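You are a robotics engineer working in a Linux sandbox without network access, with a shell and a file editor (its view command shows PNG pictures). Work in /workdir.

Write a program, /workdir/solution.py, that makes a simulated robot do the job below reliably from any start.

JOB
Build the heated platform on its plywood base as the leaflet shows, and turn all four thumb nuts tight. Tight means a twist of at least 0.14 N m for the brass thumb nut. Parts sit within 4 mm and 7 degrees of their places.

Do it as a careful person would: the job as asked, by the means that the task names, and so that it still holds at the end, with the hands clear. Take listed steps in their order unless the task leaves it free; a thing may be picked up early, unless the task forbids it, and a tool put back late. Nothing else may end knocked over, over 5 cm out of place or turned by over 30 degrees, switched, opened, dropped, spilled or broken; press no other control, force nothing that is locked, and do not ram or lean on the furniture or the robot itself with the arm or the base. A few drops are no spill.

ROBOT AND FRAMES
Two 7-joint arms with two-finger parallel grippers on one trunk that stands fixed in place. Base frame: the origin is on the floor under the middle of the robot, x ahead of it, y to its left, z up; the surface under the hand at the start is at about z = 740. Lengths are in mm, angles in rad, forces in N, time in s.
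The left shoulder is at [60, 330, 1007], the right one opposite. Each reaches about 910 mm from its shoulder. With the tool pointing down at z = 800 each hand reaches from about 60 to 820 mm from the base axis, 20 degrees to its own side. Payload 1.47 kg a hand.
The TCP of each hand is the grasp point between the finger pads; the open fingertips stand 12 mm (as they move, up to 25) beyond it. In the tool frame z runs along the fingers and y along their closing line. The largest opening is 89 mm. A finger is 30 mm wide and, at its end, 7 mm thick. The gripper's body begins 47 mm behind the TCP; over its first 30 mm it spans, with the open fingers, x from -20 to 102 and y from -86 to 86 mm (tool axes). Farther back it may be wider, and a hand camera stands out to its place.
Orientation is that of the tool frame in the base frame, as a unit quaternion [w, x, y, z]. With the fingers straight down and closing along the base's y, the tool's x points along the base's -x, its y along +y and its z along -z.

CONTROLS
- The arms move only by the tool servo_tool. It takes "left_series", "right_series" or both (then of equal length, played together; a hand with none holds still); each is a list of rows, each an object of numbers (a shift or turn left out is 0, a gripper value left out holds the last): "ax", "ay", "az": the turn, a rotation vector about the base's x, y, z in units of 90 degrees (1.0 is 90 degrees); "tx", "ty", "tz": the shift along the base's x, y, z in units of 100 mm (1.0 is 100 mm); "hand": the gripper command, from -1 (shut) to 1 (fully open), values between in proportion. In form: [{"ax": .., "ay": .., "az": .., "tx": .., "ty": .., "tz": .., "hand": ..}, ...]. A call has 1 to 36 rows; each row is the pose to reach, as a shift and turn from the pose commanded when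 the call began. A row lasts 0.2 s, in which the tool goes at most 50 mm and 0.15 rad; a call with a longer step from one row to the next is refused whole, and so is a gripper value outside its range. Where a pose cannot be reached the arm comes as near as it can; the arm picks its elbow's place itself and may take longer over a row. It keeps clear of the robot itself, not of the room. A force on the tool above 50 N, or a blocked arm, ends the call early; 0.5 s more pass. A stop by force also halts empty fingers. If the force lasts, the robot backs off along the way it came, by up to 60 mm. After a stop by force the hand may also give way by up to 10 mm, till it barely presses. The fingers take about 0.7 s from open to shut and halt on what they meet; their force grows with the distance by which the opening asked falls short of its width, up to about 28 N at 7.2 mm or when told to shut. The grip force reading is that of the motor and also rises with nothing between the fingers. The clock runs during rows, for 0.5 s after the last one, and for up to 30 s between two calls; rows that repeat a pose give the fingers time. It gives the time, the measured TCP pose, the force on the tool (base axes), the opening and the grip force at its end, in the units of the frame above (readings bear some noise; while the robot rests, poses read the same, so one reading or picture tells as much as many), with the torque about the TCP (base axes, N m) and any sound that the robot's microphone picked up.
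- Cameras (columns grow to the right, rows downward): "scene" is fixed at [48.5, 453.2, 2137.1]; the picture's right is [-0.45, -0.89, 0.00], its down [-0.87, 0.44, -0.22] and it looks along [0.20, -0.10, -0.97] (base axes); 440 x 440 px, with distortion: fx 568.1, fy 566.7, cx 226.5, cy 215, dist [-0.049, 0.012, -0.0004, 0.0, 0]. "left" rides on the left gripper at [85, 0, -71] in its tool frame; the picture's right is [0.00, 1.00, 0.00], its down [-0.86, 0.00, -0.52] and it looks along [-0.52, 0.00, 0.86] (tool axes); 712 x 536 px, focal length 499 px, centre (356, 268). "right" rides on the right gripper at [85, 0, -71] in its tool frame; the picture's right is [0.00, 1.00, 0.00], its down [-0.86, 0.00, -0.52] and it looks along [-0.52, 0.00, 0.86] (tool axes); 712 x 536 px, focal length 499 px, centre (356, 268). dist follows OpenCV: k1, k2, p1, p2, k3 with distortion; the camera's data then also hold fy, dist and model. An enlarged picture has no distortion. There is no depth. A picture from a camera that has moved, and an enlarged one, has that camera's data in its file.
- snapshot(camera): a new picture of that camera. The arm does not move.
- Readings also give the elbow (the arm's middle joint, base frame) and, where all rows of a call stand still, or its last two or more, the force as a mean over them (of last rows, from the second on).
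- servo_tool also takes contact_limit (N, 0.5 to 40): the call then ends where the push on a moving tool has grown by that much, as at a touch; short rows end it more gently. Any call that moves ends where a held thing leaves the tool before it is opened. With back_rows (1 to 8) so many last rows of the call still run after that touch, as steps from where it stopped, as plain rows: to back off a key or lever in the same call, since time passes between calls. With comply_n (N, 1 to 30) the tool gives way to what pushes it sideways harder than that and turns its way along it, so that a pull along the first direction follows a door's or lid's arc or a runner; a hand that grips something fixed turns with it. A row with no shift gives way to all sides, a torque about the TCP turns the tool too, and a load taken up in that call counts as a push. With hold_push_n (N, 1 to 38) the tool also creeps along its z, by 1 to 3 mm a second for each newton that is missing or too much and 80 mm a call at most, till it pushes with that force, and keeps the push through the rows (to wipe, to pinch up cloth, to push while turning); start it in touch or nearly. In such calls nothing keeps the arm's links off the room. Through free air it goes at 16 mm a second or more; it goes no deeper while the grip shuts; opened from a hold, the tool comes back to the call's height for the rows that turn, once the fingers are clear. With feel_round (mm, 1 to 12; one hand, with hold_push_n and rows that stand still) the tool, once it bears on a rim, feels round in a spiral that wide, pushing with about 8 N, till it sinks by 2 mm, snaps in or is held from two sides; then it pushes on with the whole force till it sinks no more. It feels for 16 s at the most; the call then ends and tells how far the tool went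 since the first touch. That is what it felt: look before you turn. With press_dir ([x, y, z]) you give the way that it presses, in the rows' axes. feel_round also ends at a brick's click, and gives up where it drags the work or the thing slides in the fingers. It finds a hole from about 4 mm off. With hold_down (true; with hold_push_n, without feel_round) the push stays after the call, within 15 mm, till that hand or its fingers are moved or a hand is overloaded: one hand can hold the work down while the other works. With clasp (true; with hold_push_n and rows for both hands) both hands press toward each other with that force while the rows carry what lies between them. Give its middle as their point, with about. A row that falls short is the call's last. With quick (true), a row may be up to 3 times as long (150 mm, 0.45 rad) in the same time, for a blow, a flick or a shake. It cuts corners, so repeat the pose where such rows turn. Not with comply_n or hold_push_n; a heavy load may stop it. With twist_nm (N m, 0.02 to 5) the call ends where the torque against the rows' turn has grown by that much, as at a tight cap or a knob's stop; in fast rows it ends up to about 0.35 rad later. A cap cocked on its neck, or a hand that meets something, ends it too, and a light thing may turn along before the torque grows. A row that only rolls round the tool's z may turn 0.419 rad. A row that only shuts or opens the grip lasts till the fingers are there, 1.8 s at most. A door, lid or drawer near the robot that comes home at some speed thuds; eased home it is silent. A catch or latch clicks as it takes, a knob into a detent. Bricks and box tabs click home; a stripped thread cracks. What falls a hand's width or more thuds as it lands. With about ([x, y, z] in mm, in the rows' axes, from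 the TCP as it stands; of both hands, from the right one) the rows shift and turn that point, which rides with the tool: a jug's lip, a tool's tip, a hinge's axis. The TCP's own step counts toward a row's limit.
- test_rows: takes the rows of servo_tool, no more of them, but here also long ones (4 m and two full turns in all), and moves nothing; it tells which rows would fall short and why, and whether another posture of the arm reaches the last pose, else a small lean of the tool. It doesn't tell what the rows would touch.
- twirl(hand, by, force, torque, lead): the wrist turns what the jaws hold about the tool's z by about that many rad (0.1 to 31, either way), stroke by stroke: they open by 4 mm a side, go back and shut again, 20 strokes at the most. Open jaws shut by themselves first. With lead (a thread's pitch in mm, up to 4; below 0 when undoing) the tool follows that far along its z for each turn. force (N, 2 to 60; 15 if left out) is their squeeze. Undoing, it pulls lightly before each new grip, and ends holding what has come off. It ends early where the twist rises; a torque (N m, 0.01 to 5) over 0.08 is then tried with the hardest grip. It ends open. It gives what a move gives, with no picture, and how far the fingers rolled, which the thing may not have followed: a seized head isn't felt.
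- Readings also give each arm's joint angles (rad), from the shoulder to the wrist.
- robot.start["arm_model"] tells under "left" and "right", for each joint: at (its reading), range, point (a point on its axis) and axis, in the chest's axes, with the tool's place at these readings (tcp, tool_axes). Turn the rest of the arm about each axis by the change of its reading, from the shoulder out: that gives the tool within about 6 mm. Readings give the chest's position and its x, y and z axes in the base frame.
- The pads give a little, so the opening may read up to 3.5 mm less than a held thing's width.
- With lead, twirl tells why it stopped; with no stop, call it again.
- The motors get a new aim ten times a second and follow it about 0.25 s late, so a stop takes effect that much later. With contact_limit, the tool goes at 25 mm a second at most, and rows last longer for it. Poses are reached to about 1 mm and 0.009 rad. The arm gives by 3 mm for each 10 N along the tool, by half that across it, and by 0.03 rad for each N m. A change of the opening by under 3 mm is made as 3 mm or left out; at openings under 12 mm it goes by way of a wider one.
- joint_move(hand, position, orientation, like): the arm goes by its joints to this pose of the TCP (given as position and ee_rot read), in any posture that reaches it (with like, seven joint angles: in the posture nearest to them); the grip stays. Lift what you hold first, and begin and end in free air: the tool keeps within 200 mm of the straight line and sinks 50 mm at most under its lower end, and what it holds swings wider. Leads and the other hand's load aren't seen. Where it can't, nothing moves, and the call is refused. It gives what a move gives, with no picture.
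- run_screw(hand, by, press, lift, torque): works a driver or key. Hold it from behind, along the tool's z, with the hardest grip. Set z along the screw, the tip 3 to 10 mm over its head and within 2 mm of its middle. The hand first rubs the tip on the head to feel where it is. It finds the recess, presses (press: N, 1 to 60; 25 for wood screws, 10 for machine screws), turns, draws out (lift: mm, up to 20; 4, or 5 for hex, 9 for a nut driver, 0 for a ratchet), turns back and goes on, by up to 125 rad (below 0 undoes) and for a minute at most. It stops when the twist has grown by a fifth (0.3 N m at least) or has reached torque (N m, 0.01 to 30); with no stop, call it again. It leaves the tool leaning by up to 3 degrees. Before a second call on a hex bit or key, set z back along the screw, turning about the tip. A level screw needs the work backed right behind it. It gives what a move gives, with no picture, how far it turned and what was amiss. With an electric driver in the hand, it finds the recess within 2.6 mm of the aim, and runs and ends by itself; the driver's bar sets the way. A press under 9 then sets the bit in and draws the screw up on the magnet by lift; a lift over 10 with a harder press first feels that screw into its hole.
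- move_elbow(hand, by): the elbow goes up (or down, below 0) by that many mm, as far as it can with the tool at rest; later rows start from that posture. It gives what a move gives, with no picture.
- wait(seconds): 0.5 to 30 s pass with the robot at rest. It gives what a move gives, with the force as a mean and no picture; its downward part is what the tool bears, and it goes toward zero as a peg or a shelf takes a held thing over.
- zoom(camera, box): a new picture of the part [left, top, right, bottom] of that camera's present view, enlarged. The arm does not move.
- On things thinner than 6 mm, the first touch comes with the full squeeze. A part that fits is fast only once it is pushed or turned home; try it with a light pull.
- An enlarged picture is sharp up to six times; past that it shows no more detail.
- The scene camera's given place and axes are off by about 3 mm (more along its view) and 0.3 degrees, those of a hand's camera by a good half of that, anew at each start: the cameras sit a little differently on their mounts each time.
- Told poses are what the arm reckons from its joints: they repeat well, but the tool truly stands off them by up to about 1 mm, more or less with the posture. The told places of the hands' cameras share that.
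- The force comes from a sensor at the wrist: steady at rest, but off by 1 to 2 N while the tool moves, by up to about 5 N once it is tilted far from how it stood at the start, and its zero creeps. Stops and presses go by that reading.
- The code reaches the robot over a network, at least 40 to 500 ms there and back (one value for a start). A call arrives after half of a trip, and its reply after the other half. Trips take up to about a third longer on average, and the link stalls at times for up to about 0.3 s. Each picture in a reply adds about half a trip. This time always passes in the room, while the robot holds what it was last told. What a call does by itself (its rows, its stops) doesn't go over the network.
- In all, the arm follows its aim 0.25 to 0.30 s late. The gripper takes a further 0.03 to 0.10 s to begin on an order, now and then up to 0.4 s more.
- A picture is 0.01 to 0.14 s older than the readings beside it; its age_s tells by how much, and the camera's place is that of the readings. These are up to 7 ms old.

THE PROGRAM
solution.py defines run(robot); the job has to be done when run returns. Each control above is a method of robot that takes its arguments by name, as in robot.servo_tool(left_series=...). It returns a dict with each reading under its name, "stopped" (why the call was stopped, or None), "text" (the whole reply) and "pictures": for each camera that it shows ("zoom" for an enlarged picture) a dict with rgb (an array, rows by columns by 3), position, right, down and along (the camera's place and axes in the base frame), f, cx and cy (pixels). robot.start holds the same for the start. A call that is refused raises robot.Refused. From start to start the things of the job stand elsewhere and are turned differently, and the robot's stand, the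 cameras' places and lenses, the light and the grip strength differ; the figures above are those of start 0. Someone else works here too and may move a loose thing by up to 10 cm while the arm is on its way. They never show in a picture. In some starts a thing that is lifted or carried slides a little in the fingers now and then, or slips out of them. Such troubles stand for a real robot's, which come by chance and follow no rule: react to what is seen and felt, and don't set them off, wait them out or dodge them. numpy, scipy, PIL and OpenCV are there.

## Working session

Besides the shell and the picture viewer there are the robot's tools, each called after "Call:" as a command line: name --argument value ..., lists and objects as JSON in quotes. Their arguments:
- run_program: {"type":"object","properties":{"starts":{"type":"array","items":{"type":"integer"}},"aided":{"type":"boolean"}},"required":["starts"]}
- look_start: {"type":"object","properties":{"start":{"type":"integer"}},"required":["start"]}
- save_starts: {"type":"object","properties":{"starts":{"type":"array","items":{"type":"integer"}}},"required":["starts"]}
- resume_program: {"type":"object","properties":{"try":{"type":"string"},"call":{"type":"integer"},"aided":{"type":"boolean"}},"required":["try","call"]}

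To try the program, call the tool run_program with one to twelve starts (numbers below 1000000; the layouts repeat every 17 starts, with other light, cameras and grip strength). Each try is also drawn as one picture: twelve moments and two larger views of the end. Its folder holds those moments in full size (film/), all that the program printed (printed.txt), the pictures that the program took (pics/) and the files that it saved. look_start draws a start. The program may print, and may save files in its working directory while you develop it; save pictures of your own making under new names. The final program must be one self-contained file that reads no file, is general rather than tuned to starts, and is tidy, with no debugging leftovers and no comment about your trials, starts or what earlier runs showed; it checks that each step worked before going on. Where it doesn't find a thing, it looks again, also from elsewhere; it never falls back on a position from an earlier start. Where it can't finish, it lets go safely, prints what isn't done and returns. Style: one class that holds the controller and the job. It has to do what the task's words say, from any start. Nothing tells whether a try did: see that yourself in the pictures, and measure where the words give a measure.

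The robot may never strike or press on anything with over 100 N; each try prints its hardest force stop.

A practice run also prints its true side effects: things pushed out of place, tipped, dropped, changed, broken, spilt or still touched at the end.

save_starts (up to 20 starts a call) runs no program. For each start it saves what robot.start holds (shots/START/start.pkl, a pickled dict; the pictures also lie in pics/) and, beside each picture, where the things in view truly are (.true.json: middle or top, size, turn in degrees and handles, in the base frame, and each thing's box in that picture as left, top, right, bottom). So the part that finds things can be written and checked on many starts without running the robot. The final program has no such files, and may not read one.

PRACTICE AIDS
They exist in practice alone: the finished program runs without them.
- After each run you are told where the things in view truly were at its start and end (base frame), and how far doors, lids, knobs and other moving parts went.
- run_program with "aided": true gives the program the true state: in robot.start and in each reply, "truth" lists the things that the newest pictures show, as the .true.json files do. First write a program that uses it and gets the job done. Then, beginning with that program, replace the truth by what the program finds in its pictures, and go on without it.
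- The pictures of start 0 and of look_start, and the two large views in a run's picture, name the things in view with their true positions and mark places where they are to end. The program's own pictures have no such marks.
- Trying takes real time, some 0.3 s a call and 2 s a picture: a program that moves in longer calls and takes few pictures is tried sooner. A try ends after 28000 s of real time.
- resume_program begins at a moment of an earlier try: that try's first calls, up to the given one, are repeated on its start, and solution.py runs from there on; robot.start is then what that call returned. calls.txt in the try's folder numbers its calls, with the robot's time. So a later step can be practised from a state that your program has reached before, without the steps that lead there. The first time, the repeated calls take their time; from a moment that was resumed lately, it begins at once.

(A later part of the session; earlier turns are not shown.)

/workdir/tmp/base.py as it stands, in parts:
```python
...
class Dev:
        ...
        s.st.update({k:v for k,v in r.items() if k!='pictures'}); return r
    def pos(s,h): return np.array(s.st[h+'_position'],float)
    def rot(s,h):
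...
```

View /workdir/tmp/a.png

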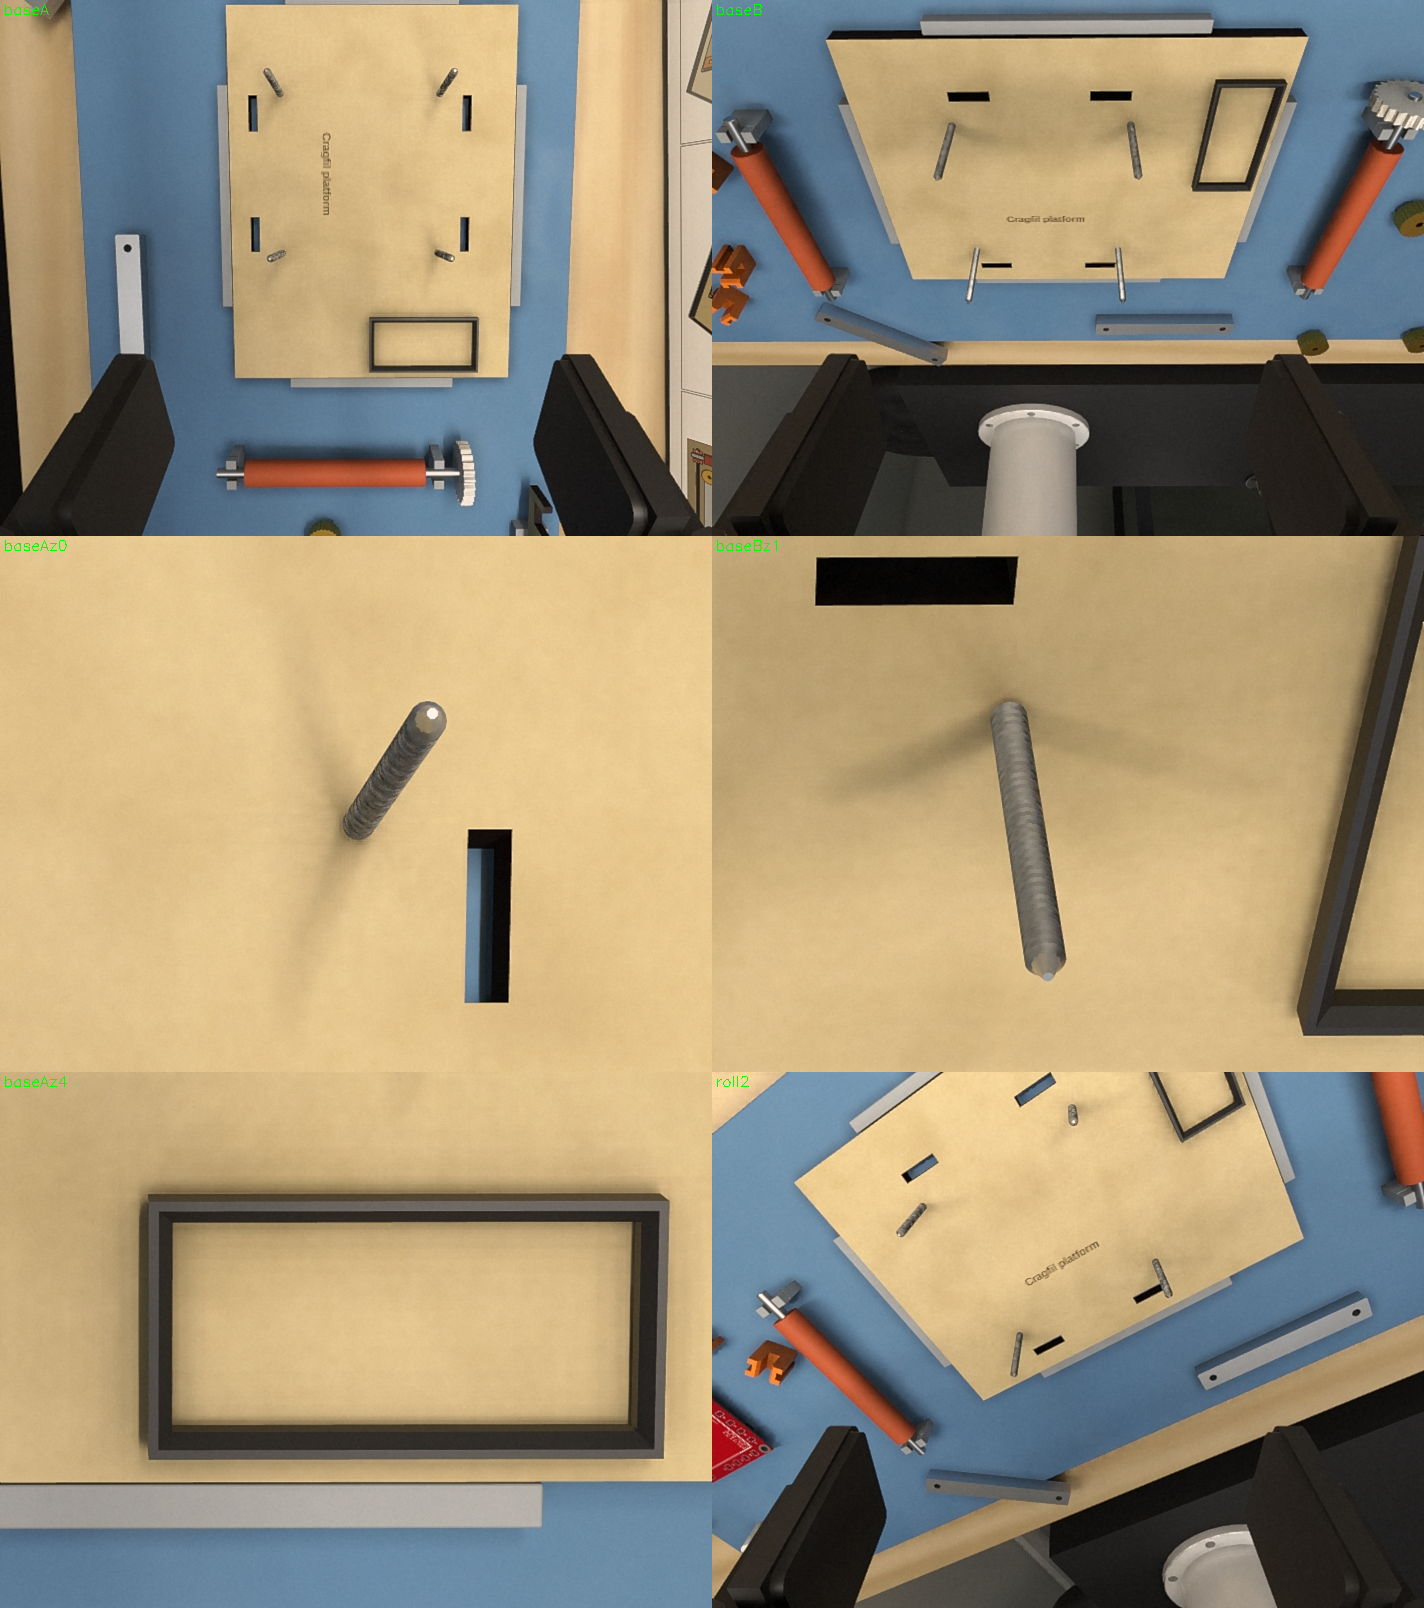

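```bash
cd /workdir
python3 - <<'E'
import pickle,numpy as np
for s in range(17):
    d=pickle.load(open(f'shots/{s}/start.pkl','rb'))
    print(s,[(c,p['f'],p['cx'],p['cy'],p.get('dist'),p['rgb'].shape[:2],p['rgb'].mean((0,1)).round()) for c,p in d['pictures'].items() if c!='scene'])
E
mkdir -p src; cat > src/a_geom.py <<'E'
"""Builds the heated platform on its plywood base, in the order of the leaflet."""
import itertools
from dataclasses import dataclass, field

import cv2
import numpy as np
from scipy.spatial.transform import Rotation

X, Y, Z = np.eye(3)
PI = np.pi


# ---------------------------------------------------------------- poses (4 x 4, mm and rad)

def pose(at=(0, 0, 0), turn=(0, 0, 0)):
    """A pose from a position and a rotation vector or matrix."""
    out = np.eye(4)
    turn = np.asarray(turn, float)
    out[:3, :3] = turn if turn.ndim == 2 else cv2.Rodrigues(turn)[0]
    out[:3, 3] = at
    return out


def spin(axis, angle):
    return pose(turn=axis * angle)


def inv(p):
    return pose(-p[:3, :3].T @ p[:3, 3], p[:3, :3].T)


def apply(p, points):
    return np.asarray(points, float) @ p[:3, :3].T + p[:3, 3]


def shifted(p, by):
    return pose(p[:3, 3] + by, p[:3, :3])


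def turn_between(a, b):
    """The rotation vector, in base axes, that turns pose a into pose b."""
    return Rotation.from_matrix(b[:3, :3] @ a[:3, :3].T).as_rotvec()


def norm(v, axis=None):
    return np.linalg.norm(v, axis=axis)


def unit(v):
    return v / (np.linalg.norm(v, axis=-1, keepdims=True) + 1e-12)


def gap(a, b):
    """Distance and angle between two poses."""
    return norm(a[:3, 3] - b[:3, 3]), norm(turn_between(a, b))


def blend(a, b, t):
    return pose(a[:3, 3] + t * (b[:3, 3] - a[:3, 3]), spin(turn_between(a, b), t)[:3, :3] @ a[:3, :3])


def spaced(low, high, step):
    """Evenly spaced values from low to high, at most step apart."""
    return np.linspace(low, high, int(np.ceil((high - low) / step - 1e-9)) + 1)


# ---------------------------------------------------------------- shapes

class Shape:
    """A rigid thing: boxes and cylinders for its bulk, and the edges that show in a picture."""

    def __init__(self, step=1.5):
        self.step = step
        self.boxes, self.rods, self.outlines = [], [], []
        self.points, self.tangents = np.zeros((0, 3)), np.zeros((0, 3))

    def box(self, x, y, z, edges=False):
        low, high = np.sort([x, y, z]).T.astype(float)
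        self.boxes.append(((low + high) / 2, (high - low) / 2))
        if edges:
            self.prism([(x[0], y[0]), (x[1], y[0]), (x[1], y[1]), (x[0], y[1])], 2, z)
        return self

    def rod(self, axis, centre, radius, span, edges=True):
        """A cylinder along the given axis; centre holds its other two coordinates."""
        rod = (axis, np.insert(np.array(centre, float), axis, np.mean(span)), radius, abs(span[1] - span[0]) / 2)
        self.rods.append(rod)
        if edges:
            self.outlines.append(rod)
            for level in span:
                self.ring(axis, centre, radius, level)
        return self

    def line(self, a, b):
        a, b = np.array(a, float), np.array(b, float)
        n = max(1, round(norm(b - a) / self.step))
        self.add(a + np.outer((np.arange(n) + 0.5) / n, b - a), np.tile(unit(b - a), (n, 1)))

    def loop(self, corners, axis, level):
        corners = np.insert(np.array(corners, float), axis, level, axis=1)
        for a, b in zip(corners, np.roll(corners, -1, 0)):
            self.line(a, b)

    def prism(self, corners, axis, span):
        for level in span:
            self.loop(corners, axis, level)
        for corner in np.array(corners, float):
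            self.line(np.insert(corner, axis, span[0]), np.insert(corner, axis, span[1]))

    def ring(self, axis, centre, radius, level):
        n = max(14, round(2 * PI * radius / self.step))
        angles = np.arange(n) * 2 * PI / n
        rim = np.c_[np.cos(angles), np.sin(angles)]
        self.add(np.insert(centre + radius * rim, axis, level, axis=1),
                 np.insert(rim[:, ::-1] * [-1, 1], axis, 0, axis=1))

    def add(self, points, tangents):
        self.points = np.vstack([self.points, points])
        self.tangents = np.vstack([self.tangents, tangents])

    def edges(self, eye):
        """Edge points and tangents that are in sight from eye, all in the shape's frame."""
        points, tangents = [self.points], [self.tangents]
        for axis, centre, radius, half in self.outlines:
            along = np.eye(3)[axis]
            out = (eye - centre) * (1 - along)
            if norm(out) > 1.5 * radius:
                cos = radius / norm(out)
                levels = np.outer(spaced(-half, half, self.step)[1:-1], along)
                for side in (-1, 1):
                    offset = cos * unit(out) + side * np.sqrt(1 - cos ** 2) * np.cross(along, unit(out))
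                    points.append(centre + radius * offset + levels)
                    tangents.append(np.tile(along, (len(levels), 1)))
        points, tangents = np.vstack(points), np.vstack(tangents)
        seen = ~self.hides(eye, points, -0.12)
        seen &= np.abs(np.sum(unit(eye - points) * tangents, 1)) < 0.97
        return points[seen], tangents[seen]

    def hides(self, eye, points, grow=0.0):
        """Which sight lines from the points to eye pass through the bulk, grown by so much."""
        ray = eye - points
        ray[np.abs(ray) < 1e-9] = 1e-9
        hidden = np.zeros(len(points), bool)
        if self.boxes:
            centres, halves = (np.array(v)[:, None] for v in zip(*self.boxes))
            middle, half = (centres - points) / ray, (halves + grow) / np.abs(ray)
            hidden |= (np.maximum((middle - half).max(2), 0) < np.minimum((middle + half).min(2), 1)).any(0)
        for axis, centre, radius, half in self.rods:
            flat = 1 - np.eye(3)[axis]
            start, way = (points - centre) * flat, ray * flat
            a, b = np.sum(way ** 2, 1), np.sum(start * way, 1)
            root = np.sqrt(np.maximum(b ** 2 - a * (np.sum(start ** 2, 1) - (radius + grow) ** 2), 0))
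            middle, reach = (centre[axis] - points[:, axis]) / ray[:, axis], (half + grow) / np.abs(ray[:, axis])
            hidden |= (np.maximum(np.maximum((-b - root) / a, middle - reach), 0)
                       < np.minimum(np.minimum((-b + root) / a, middle + reach), 1))
        return hidden

    def distance(self, points):
        """Signed distance of the points from the bulk."""
        best = np.full(len(points), np.inf)
        for centre, half in self.boxes:
            q = np.abs(points - centre) - half
            best = np.minimum(best, norm(np.maximum(q, 0), 1) + np.minimum(q.max(1), 0))
        for axis, centre, radius, half in self.rods:
            d = points - centre
            q = np.c_[norm(np.delete(d, axis, 1), 1) - radius, np.abs(d[:, axis]) - half]
            best = np.minimum(best, norm(np.maximum(q, 0), 1) + np.minimum(q.max(1), 0))
        return best

    def skin(self, step):
        """Points spread over the surface of the bulk."""
        points = []
        for centre, half in self.boxes:
            grid = np.stack(np.meshgrid(*(spaced(-h, h, step) for h in half)), -1).reshape(-1, 3)
            points.append(centre + grid[np.isclose(np.abs(grid), half).any(1)])
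        for axis, centre, radius, half in self.rods:
            angles = np.linspace(0, 2 * PI, 4 * int(np.ceil(PI * radius / step / 2)), endpoint=False)
            rim = radius * np.c_[np.cos(angles), np.sin(angles)]
            for level in spaced(-half, half, step):
                points.append(centre + np.insert(rim, axis, level, axis=1))
            for level, part in itertools.product((-half, half), (0.3, 0.65)):
                points.append(centre + np.insert(rim[::2] * part, axis, level, axis=1))
        return np.vstack(points)

    def bounds(self):
        spans = self.boxes + [(c, np.where(np.arange(3) == a, h, r)) for a, c, r, h in self.rods]
        return np.min([c - h for c, h in spans], 0), np.max([c + h for c, h in spans], 0)
E
cat > src/c_view.py <<'E'


# ---------------------------------------------------------------- pictures

class View:
    """A picture with its camera. Fits shapes to it by their edges."""

    def __init__(self, data, mount=np.eye(4), screens=()):
        axes = Rotation.from_matrix(np.array([data["right"], data["down"], data["along"]]).T).as_matrix()
        self.pose = pose(data["position"], axes) @ mount
        self.eye = self.pose[:3, 3]
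        self.f, self.centre = float(data["f"]), np.array([data["cx"], data["cy"]], float)
        self.rgb = np.ascontiguousarray(data["rgb"])
        if data.get("dist") is not None:
            lens = np.array([[self.f, 0, data["cx"]], [0, data.get("fy", self.f), data["cy"]], [0, 0, 1]])
            ideal = np.array([[self.f, 0, data["cx"]], [0, self.f, data["cy"]], [0, 0, 1]])
            self.rgb = cv2.undistort(self.rgb, lens, np.array(data["dist"], float), None, ideal)
        self.size = np.array(self.rgb.shape[1::-1])
        self.screens = list(screens)
        self.tone = np.sqrt(self.rgb.astype(np.float32) * 255 + 1500)
        self.cache = {}

    def project(self, points):
        local = (np.asarray(points, float) - self.eye) @ self.pose[:3, :3]
        return self.centre - 0.5 + self.f * local[..., :2] / np.maximum(local[..., 2:], 1)

    def on_plane(self, pixels, z):
        local = (np.asarray(pixels, float) + 0.5 - self.centre) / self.f
        rays = np.concatenate([local, np.ones_like(local[..., :1])], -1) @ self.pose[:3, :3].T
        return self.eye + rays * (z - self.eye[2]) / np.minimum(rays[..., 2:], -1e-3)

    def scale(self, point):
        """Pixels per mm at a point."""
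        return self.f / max((point - self.eye) @ self.pose[:3, 2], 1)

    def shows(self, points, others=(), border=3):
        """Which points lie in the picture with nothing in front of them."""
        pixels = self.project(points)
        seen = np.all((pixels > border) & (pixels < self.size - 1 - border), 1)
        for shape, where, grow in [*self.screens, *others]:
            if seen.any():
                back = inv(where)
                seen[seen] = ~shape.hides(apply(back, self.eye), apply(back, points[seen]), grow)
        return seen

    def edges(self, shape, where, others=()):
        """The shape's edge points that show here, with their pixels and normals in the picture."""
        points, tangents = shape.edges(apply(inv(where), self.eye))
        points, tangents = apply(where, points), tangents @ where[:3, :3].T
        seen = self.shows(points, others)
        points, pixels = points[seen], self.project(points[seen])
        along = unit(self.project(points + 0.1 * tangents[seen]) - pixels)
        return points, pixels, along[:, ::-1] * [-1, 1]

    def smooth(self, sigma):
        if sigma not in self.cache:
            self.cache[sigma] = cv2.GaussianBlur(self.tone, (0, 0), sigma)
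        return self.cache[sigma]

    def steps(self, pixels, normals, reach):
        """Offsets and heights of the colour steps within reach of the pixels, along the normals."""
        pitch = 1 if reach < 24 else 2 if reach < 60 else 3
        ticks = np.arange(-int(reach / pitch) - 3, int(reach / pitch) + 4) * float(pitch)
        profile = 0
        for side in (-1.5, 0, 1.5):
            start = pixels + side * pitch * normals[:, ::-1] * [1, -1]
            grid = (start[:, None] + ticks[:, None] * normals[:, None]).astype(np.float32)
            profile = profile + cv2.remap(self.smooth(0.7 * pitch), grid, None, cv2.INTER_LINEAR,
                                          borderMode=cv2.BORDER_REPLICATE) / 3
        slope = norm(profile[:, 2:] - profile[:, :-2], 2)
        left, middle, right = slope[:, :-2], slope[:, 1:-1], slope[:, 2:]
        peak = (middle > left) & (middle >= right) & (middle > 5)
        near = cv2.dilate(middle.astype(np.float32), np.ones((1, 11), np.uint8))
        fine = 0.5 * (left - right) / np.minimum(left - 2 * middle + right, -1e-6)
        return ticks[2:-2] + pitch * np.clip(fine, -1, 1), np.where(peak & (middle > 0.3 * near), middle, 0)

    def nearest_steps(self, pixels, normals, reach):
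        """For each pixel the offset of the most likely colour step, and how clear it is (0 to 1)."""
        offsets, heights = self.steps(pixels, normals, reach)
        clear = heights / (heights + 12)
        best = np.argmax(clear / (1 + (2 * offsets / reach) ** 2), 1)
        rows = np.arange(len(pixels))
        return offsets[rows, best], clear[rows, best]

    def response(self, level):
        """Maps of how well an edge of each of 8 directions fits, with 1 / level of the resolution."""
        if ("response", level) not in self.cache:
            small = cv2.resize(self.smooth(0.4 + 0.25 * level), None, fx=1 / level, fy=1 / level,
                               interpolation=cv2.INTER_AREA)
            gx, gy = (cv2.Scharr(small, cv2.CV_32F, *d) / 16 for d in ((1, 0), (0, 1)))
            xx, yy, xy = np.sum(gx * gx, 2), np.sum(gy * gy, 2), np.sum(gx * gy, 2)
            height, angle = np.sqrt(xx + yy), 0.5 * np.arctan2(2 * xy, xx - yy)
            ridge = height / (cv2.dilate(height, np.ones((3, 3), np.uint8)) + 1e-3)
            clear = height ** 2 / (height ** 2 + 14 ** 2) * ridge
            maps = []
            for k in range(8):
                fits = (clear * np.cos(angle - k * PI / 8) ** 6).astype(np.float32)
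                wide = cv2.dilate(fits, np.ones((3, 3), np.uint8))
                maps.append(np.pad(0.5 * fits + 0.5 * wide, 1))
            self.cache["response", level] = np.array(maps)
        return self.cache["response", level]

    def match(self, pixels, normals, level):
        """Mean edge response for each set of pixels; the last but one axis runs along the edges."""
        maps = self.response(level)
        bins = np.round(np.arctan2(normals[:, 1], normals[:, 0]) * 8 / PI).astype(int) % 8
        cells = ((pixels + 0.5) / level + 1).astype(int)
        return maps[bins, np.clip(cells[..., 1], 0, maps.shape[1] - 1),
                    np.clip(cells[..., 0], 0, maps.shape[2] - 1)].mean(-1)

    def search(self, shape, guesses, shifts, step, others=()):
        """Tries each guessed pose under each shift; gives each guess's best score and pose, best first."""
        level = int(np.clip(round(step * self.scale(guesses[0][:3, 3])), 1, 12))
        found = []
        for guess in guesses:
            points, _, normals = self.edges(shape, guess, others)
            if len(points) >= 12:
                some = slice(None, None, 1 + len(points) // 160)
                scores = self.match(self.project(points[some] + shifts[:, None]), normals[some], level)
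                found.append((scores.max(), shifted(guess, shifts[scores.argmax()])))
        return sorted(found, key=lambda f: -f[0])

    def colours(self, points):
        pixels = np.clip(np.round(self.project(points)).astype(int), 0, self.size - 1)
        return self.rgb[pixels[..., 1], pixels[..., 0]].astype(float)


def fit(views, shape, guess, spread, reach=1.5, others=(), axes=None, mean=None):
    """Refines a pose by the edges in the views.

    spread holds how far the pose may be from mean (default: the guess): three shifts and three turns along
    axes (default: those of the base). Gives the pose and the share of the edges that the pictures bear out.
    """
    frame = np.kron(np.eye(2), np.eye(3) if axes is None else axes[:3, :3])
    prior = frame @ np.diag(1 / np.square(spread)) @ frame.T
    mean, where, share = guess if mean is None else mean, guess, 0.0
    for part in (1, 0.7, 0.5, 0.3, 0.2, 0.12, 0.12):
        rows, misses, weights, widths, hits = [], [], [], [], []
        for view in views:
            points, pixels, normals = view.edges(shape, where, others)
            if not len(points):
                continue
            scale = view.scale(points.mean(0))
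            width = max(reach * part * scale, 2.5)
            offsets, clear = view.nearest_steps(pixels, normals, width)
            moves = np.stack([view.project(points + 0.01 * d) - pixels for d in (X, Y, Z)], -1) / 0.01
            slope = np.einsum("ni,nij->nj", normals, moves)
            rows.append(np.c_[slope, np.cross(points - where[:3, 3], slope)])
            misses.append(offsets)
            weights.append(clear / (0.6 ** 2 + (0.08 * scale) ** 2) / 4)
            widths.append(np.full(len(points), width / 2.5))
            hits.append((clear > 0) & (np.abs(offsets) < max(0.3 * scale, 1.3)))
        if sum(map(len, rows)) < 12:
            return guess, 0.0
        rows, misses, weights, widths, hits = map(np.concatenate, (rows, misses, weights, widths, hits))
        pull = prior @ np.r_[mean[:3, 3] - where[:3, 3], turn_between(where, mean)]
        change, share = np.zeros(6), hits.mean()
        for _ in range(4):
            robust = weights / (1 + ((misses - rows @ change) / widths) ** 2) ** 2
            change = np.linalg.solve(rows.T @ (robust[:, None] * rows) + prior, rows.T @ (robust * misses) + pull)
        where = pose(where[:3, 3] + change[:3], pose(turn=change[3:])[:3, :3] @ where[:3, :3])
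    return where, share
E
```

```text
0 [('right', 498.6, 356.0, 268.0, None, (536, 712), array([172., 164., 147.])), ('left', 498.6, 356.0, 268.0, None, (536, 712), array([121., 115.,  99.]))]
1 [('right', 498.6, 356.0, 268.0, None, (536, 712), array([144., 148., 147.])), ('left', 498.6, 356.0, 268.0, None, (536, 712), array([145., 142., 131.]))]
2 [('right', 498.6, 356.0, 268.0, None, (536, 712), array([145., 143., 132.])), ('left', 498.6, 356.0, 268.0, None, (536, 712), array([166., 150., 126.]))]
3 [('right', 498.6, 356.0, 268.0, None, (536, 712), array([129., 119., 104.])), ('left', 498.6, 356.0, 268.0, None, (536, 712), array([136., 132., 129.]))]
4 [('right', 498.6, 356.0, 268.0, None, (536, 712), array([151., 150., 145.])), ('left', 498.6, 356.0, 268.0, None, (536, 712), array([96., 92., 86.]))]
5 [('right', 498.6, 356.0, 268.0, None, (536, 712), array([130., 137., 131.])), ('left', 498.6, 356.0, 268.0, None, (536, 712), array([161., 154., 137.]))]
6 [('right', 498.6, 356.0, 268.0, None, (536, 712), array([118., 127., 125.])), ('left', 498.6, 356.0, 268.0, None, (536, 712), array([158., 157., 149.]))]
7 [('right', 498.6, 356.0, 268.0, None, (536, 712), array([146., 143., 132.])), ('left', 498.6, 356.0, 268.0, None, (536, 712), array([93., 88., 80.]))]
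8 [('right', 498.6, 356.0, 268.0, None, (536, 712), array([127., 128., 120.])), ('left', 498.6, 356.0, 268.0, None, (536, 712), array([159., 147., 128.]))]
9 [('right', 498.6, 356.0, 268.0, None, (536, 712), array([138., 139., 130.])), ('left', 498.6, 356.0, 268.0, None, (536, 712), array([118., 115., 110.]))]
10 [('right', 498.6, 356.0, 268.0, None, (536, 712), array([159., 150., 137.])), ('left', 498.6, 356.0, 268.0, None, (536, 712), array([166., 152., 138.]))]
11 [('right', 498.6, 356.0, 268.0, None, (536, 712), array([111., 107.,  94.])), ('left', 498.6, 356.0, 268.0, None, (536, 712), array([109., 104.,  93.]))]
12 [('right', 498.6, 356.0, 268.0, None, (536, 712), array([132., 124., 110.])), ('left', 498.6, 356.0, 268.0, None, (536, 712), array([177., 156., 130.]))]
13 [('right', 498.6, 356.0, 268.0, None, (536, 712), array([160., 156., 143.])), ('left', 498.6, 356.0, 268.0, None, (536, 712), array([113., 114., 108.]))]
14 [('right', 498.6, 356.0, 268.0, None, (536, 712), array([154., 153., 137.])), ('left', 498.6, 356.0, 268.0, None, (536, 712), array([164., 160., 144.]))]
15 [('right', 498.6, 356.0, 268.0, None, (536, 712), array([169., 162., 141.])), ('left', 498.6, 356.0, 268.0, None, (536, 712), array([159., 158., 143.]))]
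16 [('right', 498.6, 356.0, 268.0, None, (536, 712), array([125., 117., 108.])), ('left', 498.6, 356.0, 268.0, None, (536, 712), array([149., 137., 125.]))]
```

```bash
cd /workdir; cat > tmp/lib.py <<'E'
import sys,pickle,glob,os
_src=''.join(open(f).read() for f in sorted(glob.glob('/workdir/src/[a-y]_*.py')))
open('/workdir/tmp/_all.py','w').write(_src)
sys.path.insert(0,'/workdir/tmp')
from _all import *
np.set_printoptions(precision=3,suppress=True,linewidth=170)
def pic(f):
    d=pickle.load(open(f,'rb'))
    return list(d['pictures'].values())[0] if 'pictures' in d else d
def rect(v,T,xr,yr,ppm=4,grid=10):
    "rectify on plane z=0 of frame T; columns along x, rows along -y"
    xs=np.arange(xr[0],xr[1],1/ppm); ys=np.arange(yr[1],yr[0],-1/ppm)
    P=np.stack([*np.meshgrid(xs,ys),np.zeros((len(ys),len(xs)))],-1)
    im=cv2.remap(v.rgb,v.project(apply(T,P)).astype(np.float32),None,cv2.INTER_CUBIC)[...,::-1].copy()
    ov=im.copy()
    for x in np.arange(np.ceil(xr[0]/grid)*grid,xr[1],grid):
        u=int(round((x-xr[0])*ppm)); cv2.line(ov,(u,0),(u,9999),(0,255,0),1); cv2.putText(im,f'{x:g}',(u+1,10),0,0.35,(0,0,255),1);cv2.putText(ov,f'{x:g}',(u+1,10),0,0.35,(0,0,255),1)
    for y in np.arange(np.ceil(yr[0]/grid)*grid,yr[1],grid):
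        u=int(round((yr[1]-y)*ppm)); cv2.line(ov,(0,u),(9999,u),(0,255,0),1); cv2.putText(im,f'{y:g}',(0,u-1),0,0.35,(0,0,255),1);cv2.putText(ov,f'{y:g}',(0,u-1),0,0.35,(0,0,255),1)
    return cv2.addWeighted(im,0.7,ov,0.3,0)
def draw(v,items,im=None,col=(0,255,0)):
    im=v.rgb[...,::-1].copy() if im is None else im
    for sh,T in items:
        _,px,_=v.edges(sh,T)
        for p in px: cv2.circle(im,(int(p[0]*8),int(p[1]*8)),8,col,-1,cv2.LINE_AA,3)
    return im
def mont(ims,cols,out='/workdir/tmp/a.png',scale=1):
    ims=[cv2.resize(i,None,fx=scale,fy=scale,interpolation=cv2.INTER_AREA) if scale!=1 else i for i in ims]
    H=max(i.shape[0] for i in ims);W=max(i.shape[1] for i in ims)
    ims=[np.pad(i,((0,H-i.shape[0]),(0,W-i.shape[1]),(0,0))) for i in ims]
    while len(ims)%cols: ims.append(ims[0]*0)
    cv2.imwrite(out,np.vstack([np.hstack(ims[i:i+cols]) for i in range(0,len(ims),cols)]))
def bundle(make,par,groups,poses,fixed=(),reach=(2,1.2,0.7,0.4,0.3),pspread=(2,2,2,.006,.006,.006),dspread=2.0):
    """fit dims par (dict) of shape make(par) with one pose per group of views"""
    par=dict(par); par0=dict(par); keys=[k for k in par if k not in fixed]; poses=[p.copy() for p in poses]; p0=[p.copy() for p in poses]
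    def alle(sh,eye):
        h=sh.hides; sh.hides=lambda e,p,g=0:np.zeros(len(p),bool)
        pts,tg=sh.points,sh.tangents
        out=[pts];tt=[tg]
        for axis,centre,radius,half in sh.outlines:
            al=np.eye(3)[axis]; o=(eye-centre)*(1-al); cos=min(radius/norm(o),.9); lv=np.outer(np.linspace(-half,half,14)[1:-1],al)
            for s in(-1,1): out.append(centre+radius*(cos*unit(o)+s*np.sqrt(1-cos**2)*np.cross(al,unit(o)))+lv); tt.append(np.tile(al,(12,1)))
        del sh.hides
        return np.vstack(out),np.vstack(tt)
    for rc in reach:
      for rep in range(2):
        sh=make(par); shs=[]
        for k in keys:
            e=1e-4; s=make({**par,k:par[k]+e})
            if len(s.points)!=len(sh.points): e=-e; s=make({**par,k:par[k]+e})
            shs.append((s,e))
        A=[];b=[];w=[];wd=[];n=len(keys)+6*len(groups)
        for gi,g in enumerate(groups):
            T=poses[gi]
            for v in g:
                eye=apply(inv(T),v.eye); P,tg=alle(sh,eye); m=~sh.hides(eye,P,-0.12); W=apply(T,P); m&=v.shows(W)
                if not m.any(): continue
                W=W[m]; px=v.project(W); al=unit(v.project(W+0.1*tg[m]@T[:3,:3].T)-px); nr=al[:,::-1]*[-1,1]
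                sc=v.scale(W.mean(0)); width=max(rc*sc,2.5); off,cl=v.nearest_steps(px,nr,width)
                mv=np.stack([v.project(W+0.01*d)-px for d in np.eye(3)],-1)/0.01; sl=np.einsum('ni,nij->nj',nr,mv)
                J=np.zeros((len(W),n))
                for j,(s,e) in enumerate(shs):
                    Q=alle(s,eye)[0]
                    if len(Q)==len(P): J[:,j]=np.sum(sl*(apply(T,Q[m])-W),1)/e
                J[:,len(keys)+6*gi:len(keys)+6*gi+6]=np.c_[sl,np.cross(W-T[:3,3],sl)]
                A.append(J/sc);b.append(off/sc);w.append(cl/((0.6/sc)**2+0.05**2));wd.append(np.full(len(W),width/2.5/sc))
        A=np.vstack(A);b,w,wd=map(np.concatenate,(b,w,wd))
        pr=np.r_[np.full(len(keys),1/dspread**2),np.tile(1/np.square(pspread),len(groups))]
        pull=np.r_[[par0[k]-par[k] for k in keys],np.concatenate([np.r_[a[:3,3]-T[:3,3],turn_between(T,a)] for a,T in zip(p0,poses)])]*pr
        x=np.zeros(n)
        for _ in range(4):
            r=w/(1+((b-A@x)/wd)**2)**2; H=A.T@(r[:,None]*A)+np.diag(pr); x=np.linalg.solve(H,A.T@(r*b)+pull)
        for j,k in enumerate(keys): par[k]+=x[j]
        for gi,T in enumerate(poses):
            c=x[len(keys)+6*gi:][:6]; poses[gi]=pose(T[:3,3]+c[:3],pose(turn=c[3:])[:3,:3]@T[:3,:3])
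    sd=np.sqrt(np.diag(np.linalg.inv(H)))
    print(' '.join(f'{k}={par[k]:.2f}({sd[j]:.2f})' for j,k in enumerate(keys)), '| med res %.3f'%np.median(np.abs((b-A@x)[w>0])))
    return par,poses
E
cat > tmp/t.py <<'E'
from lib import *
v=View(pic('/workdir/runs/006_start12/baseA.pkl'))
mont([rect(v,pose([410,300,759],[0,0,-PI/2]),(-110,135),(-90,105),4)],1)
E
python3 tmp/t.py
```

```text
(no output)
```

View /workdir/tmp/a.png

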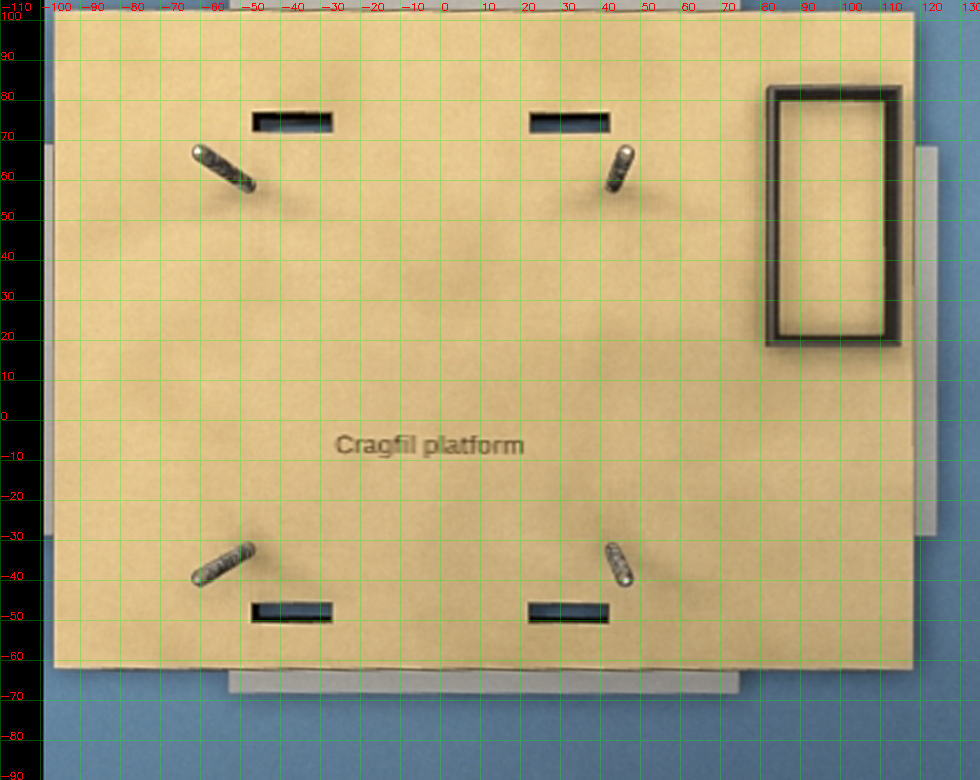

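```bash
cd /workdir; cat > tmp/t.py <<'E'
from lib import *
V=lambda n:View(pic(f'/workdir/runs/005_start0/{n}.pkl'))
ims=[]
Tw=pose([528.5,28,760],np.array([[0,-1,0],[0,0,1],[-1,0,0]]).T)
ims.append(rect(V('wallz'),Tw,(-90,90),(-15,30),7,5))
a=rect(V('motorz'),pose([291,-90,780],[0,0,np.radians(-147+90)]),(-45,45),(-22,22),7,5)
b=rect(V('block2z'),pose([327,491,772],[0,0,np.radians(-133)]),(-15,15),(-11,11),14,2)
ims.append(np.hstack([a,b]))
a=rect(V('heaterz'),pose([439,600,761.6],[0,0,-PI/2]),(-60,60),(-55,25),5,10)
b=rect(V('barz'),pose([304,407,760],[0,0,np.radians(-72)]),(-60,60),(-40,40),5,10)
ims.append(np.hstack([a,b]))
v=View(pic('/workdir/runs/006_start12/baseA.pkl'))
ims.append(rect(v,pose([413,125,769],[0,0,0]),(-85,90),(-22,22),7,5))
mont(ims,1)
E
python3 tmp/t.py
```

```text
(no output)
```

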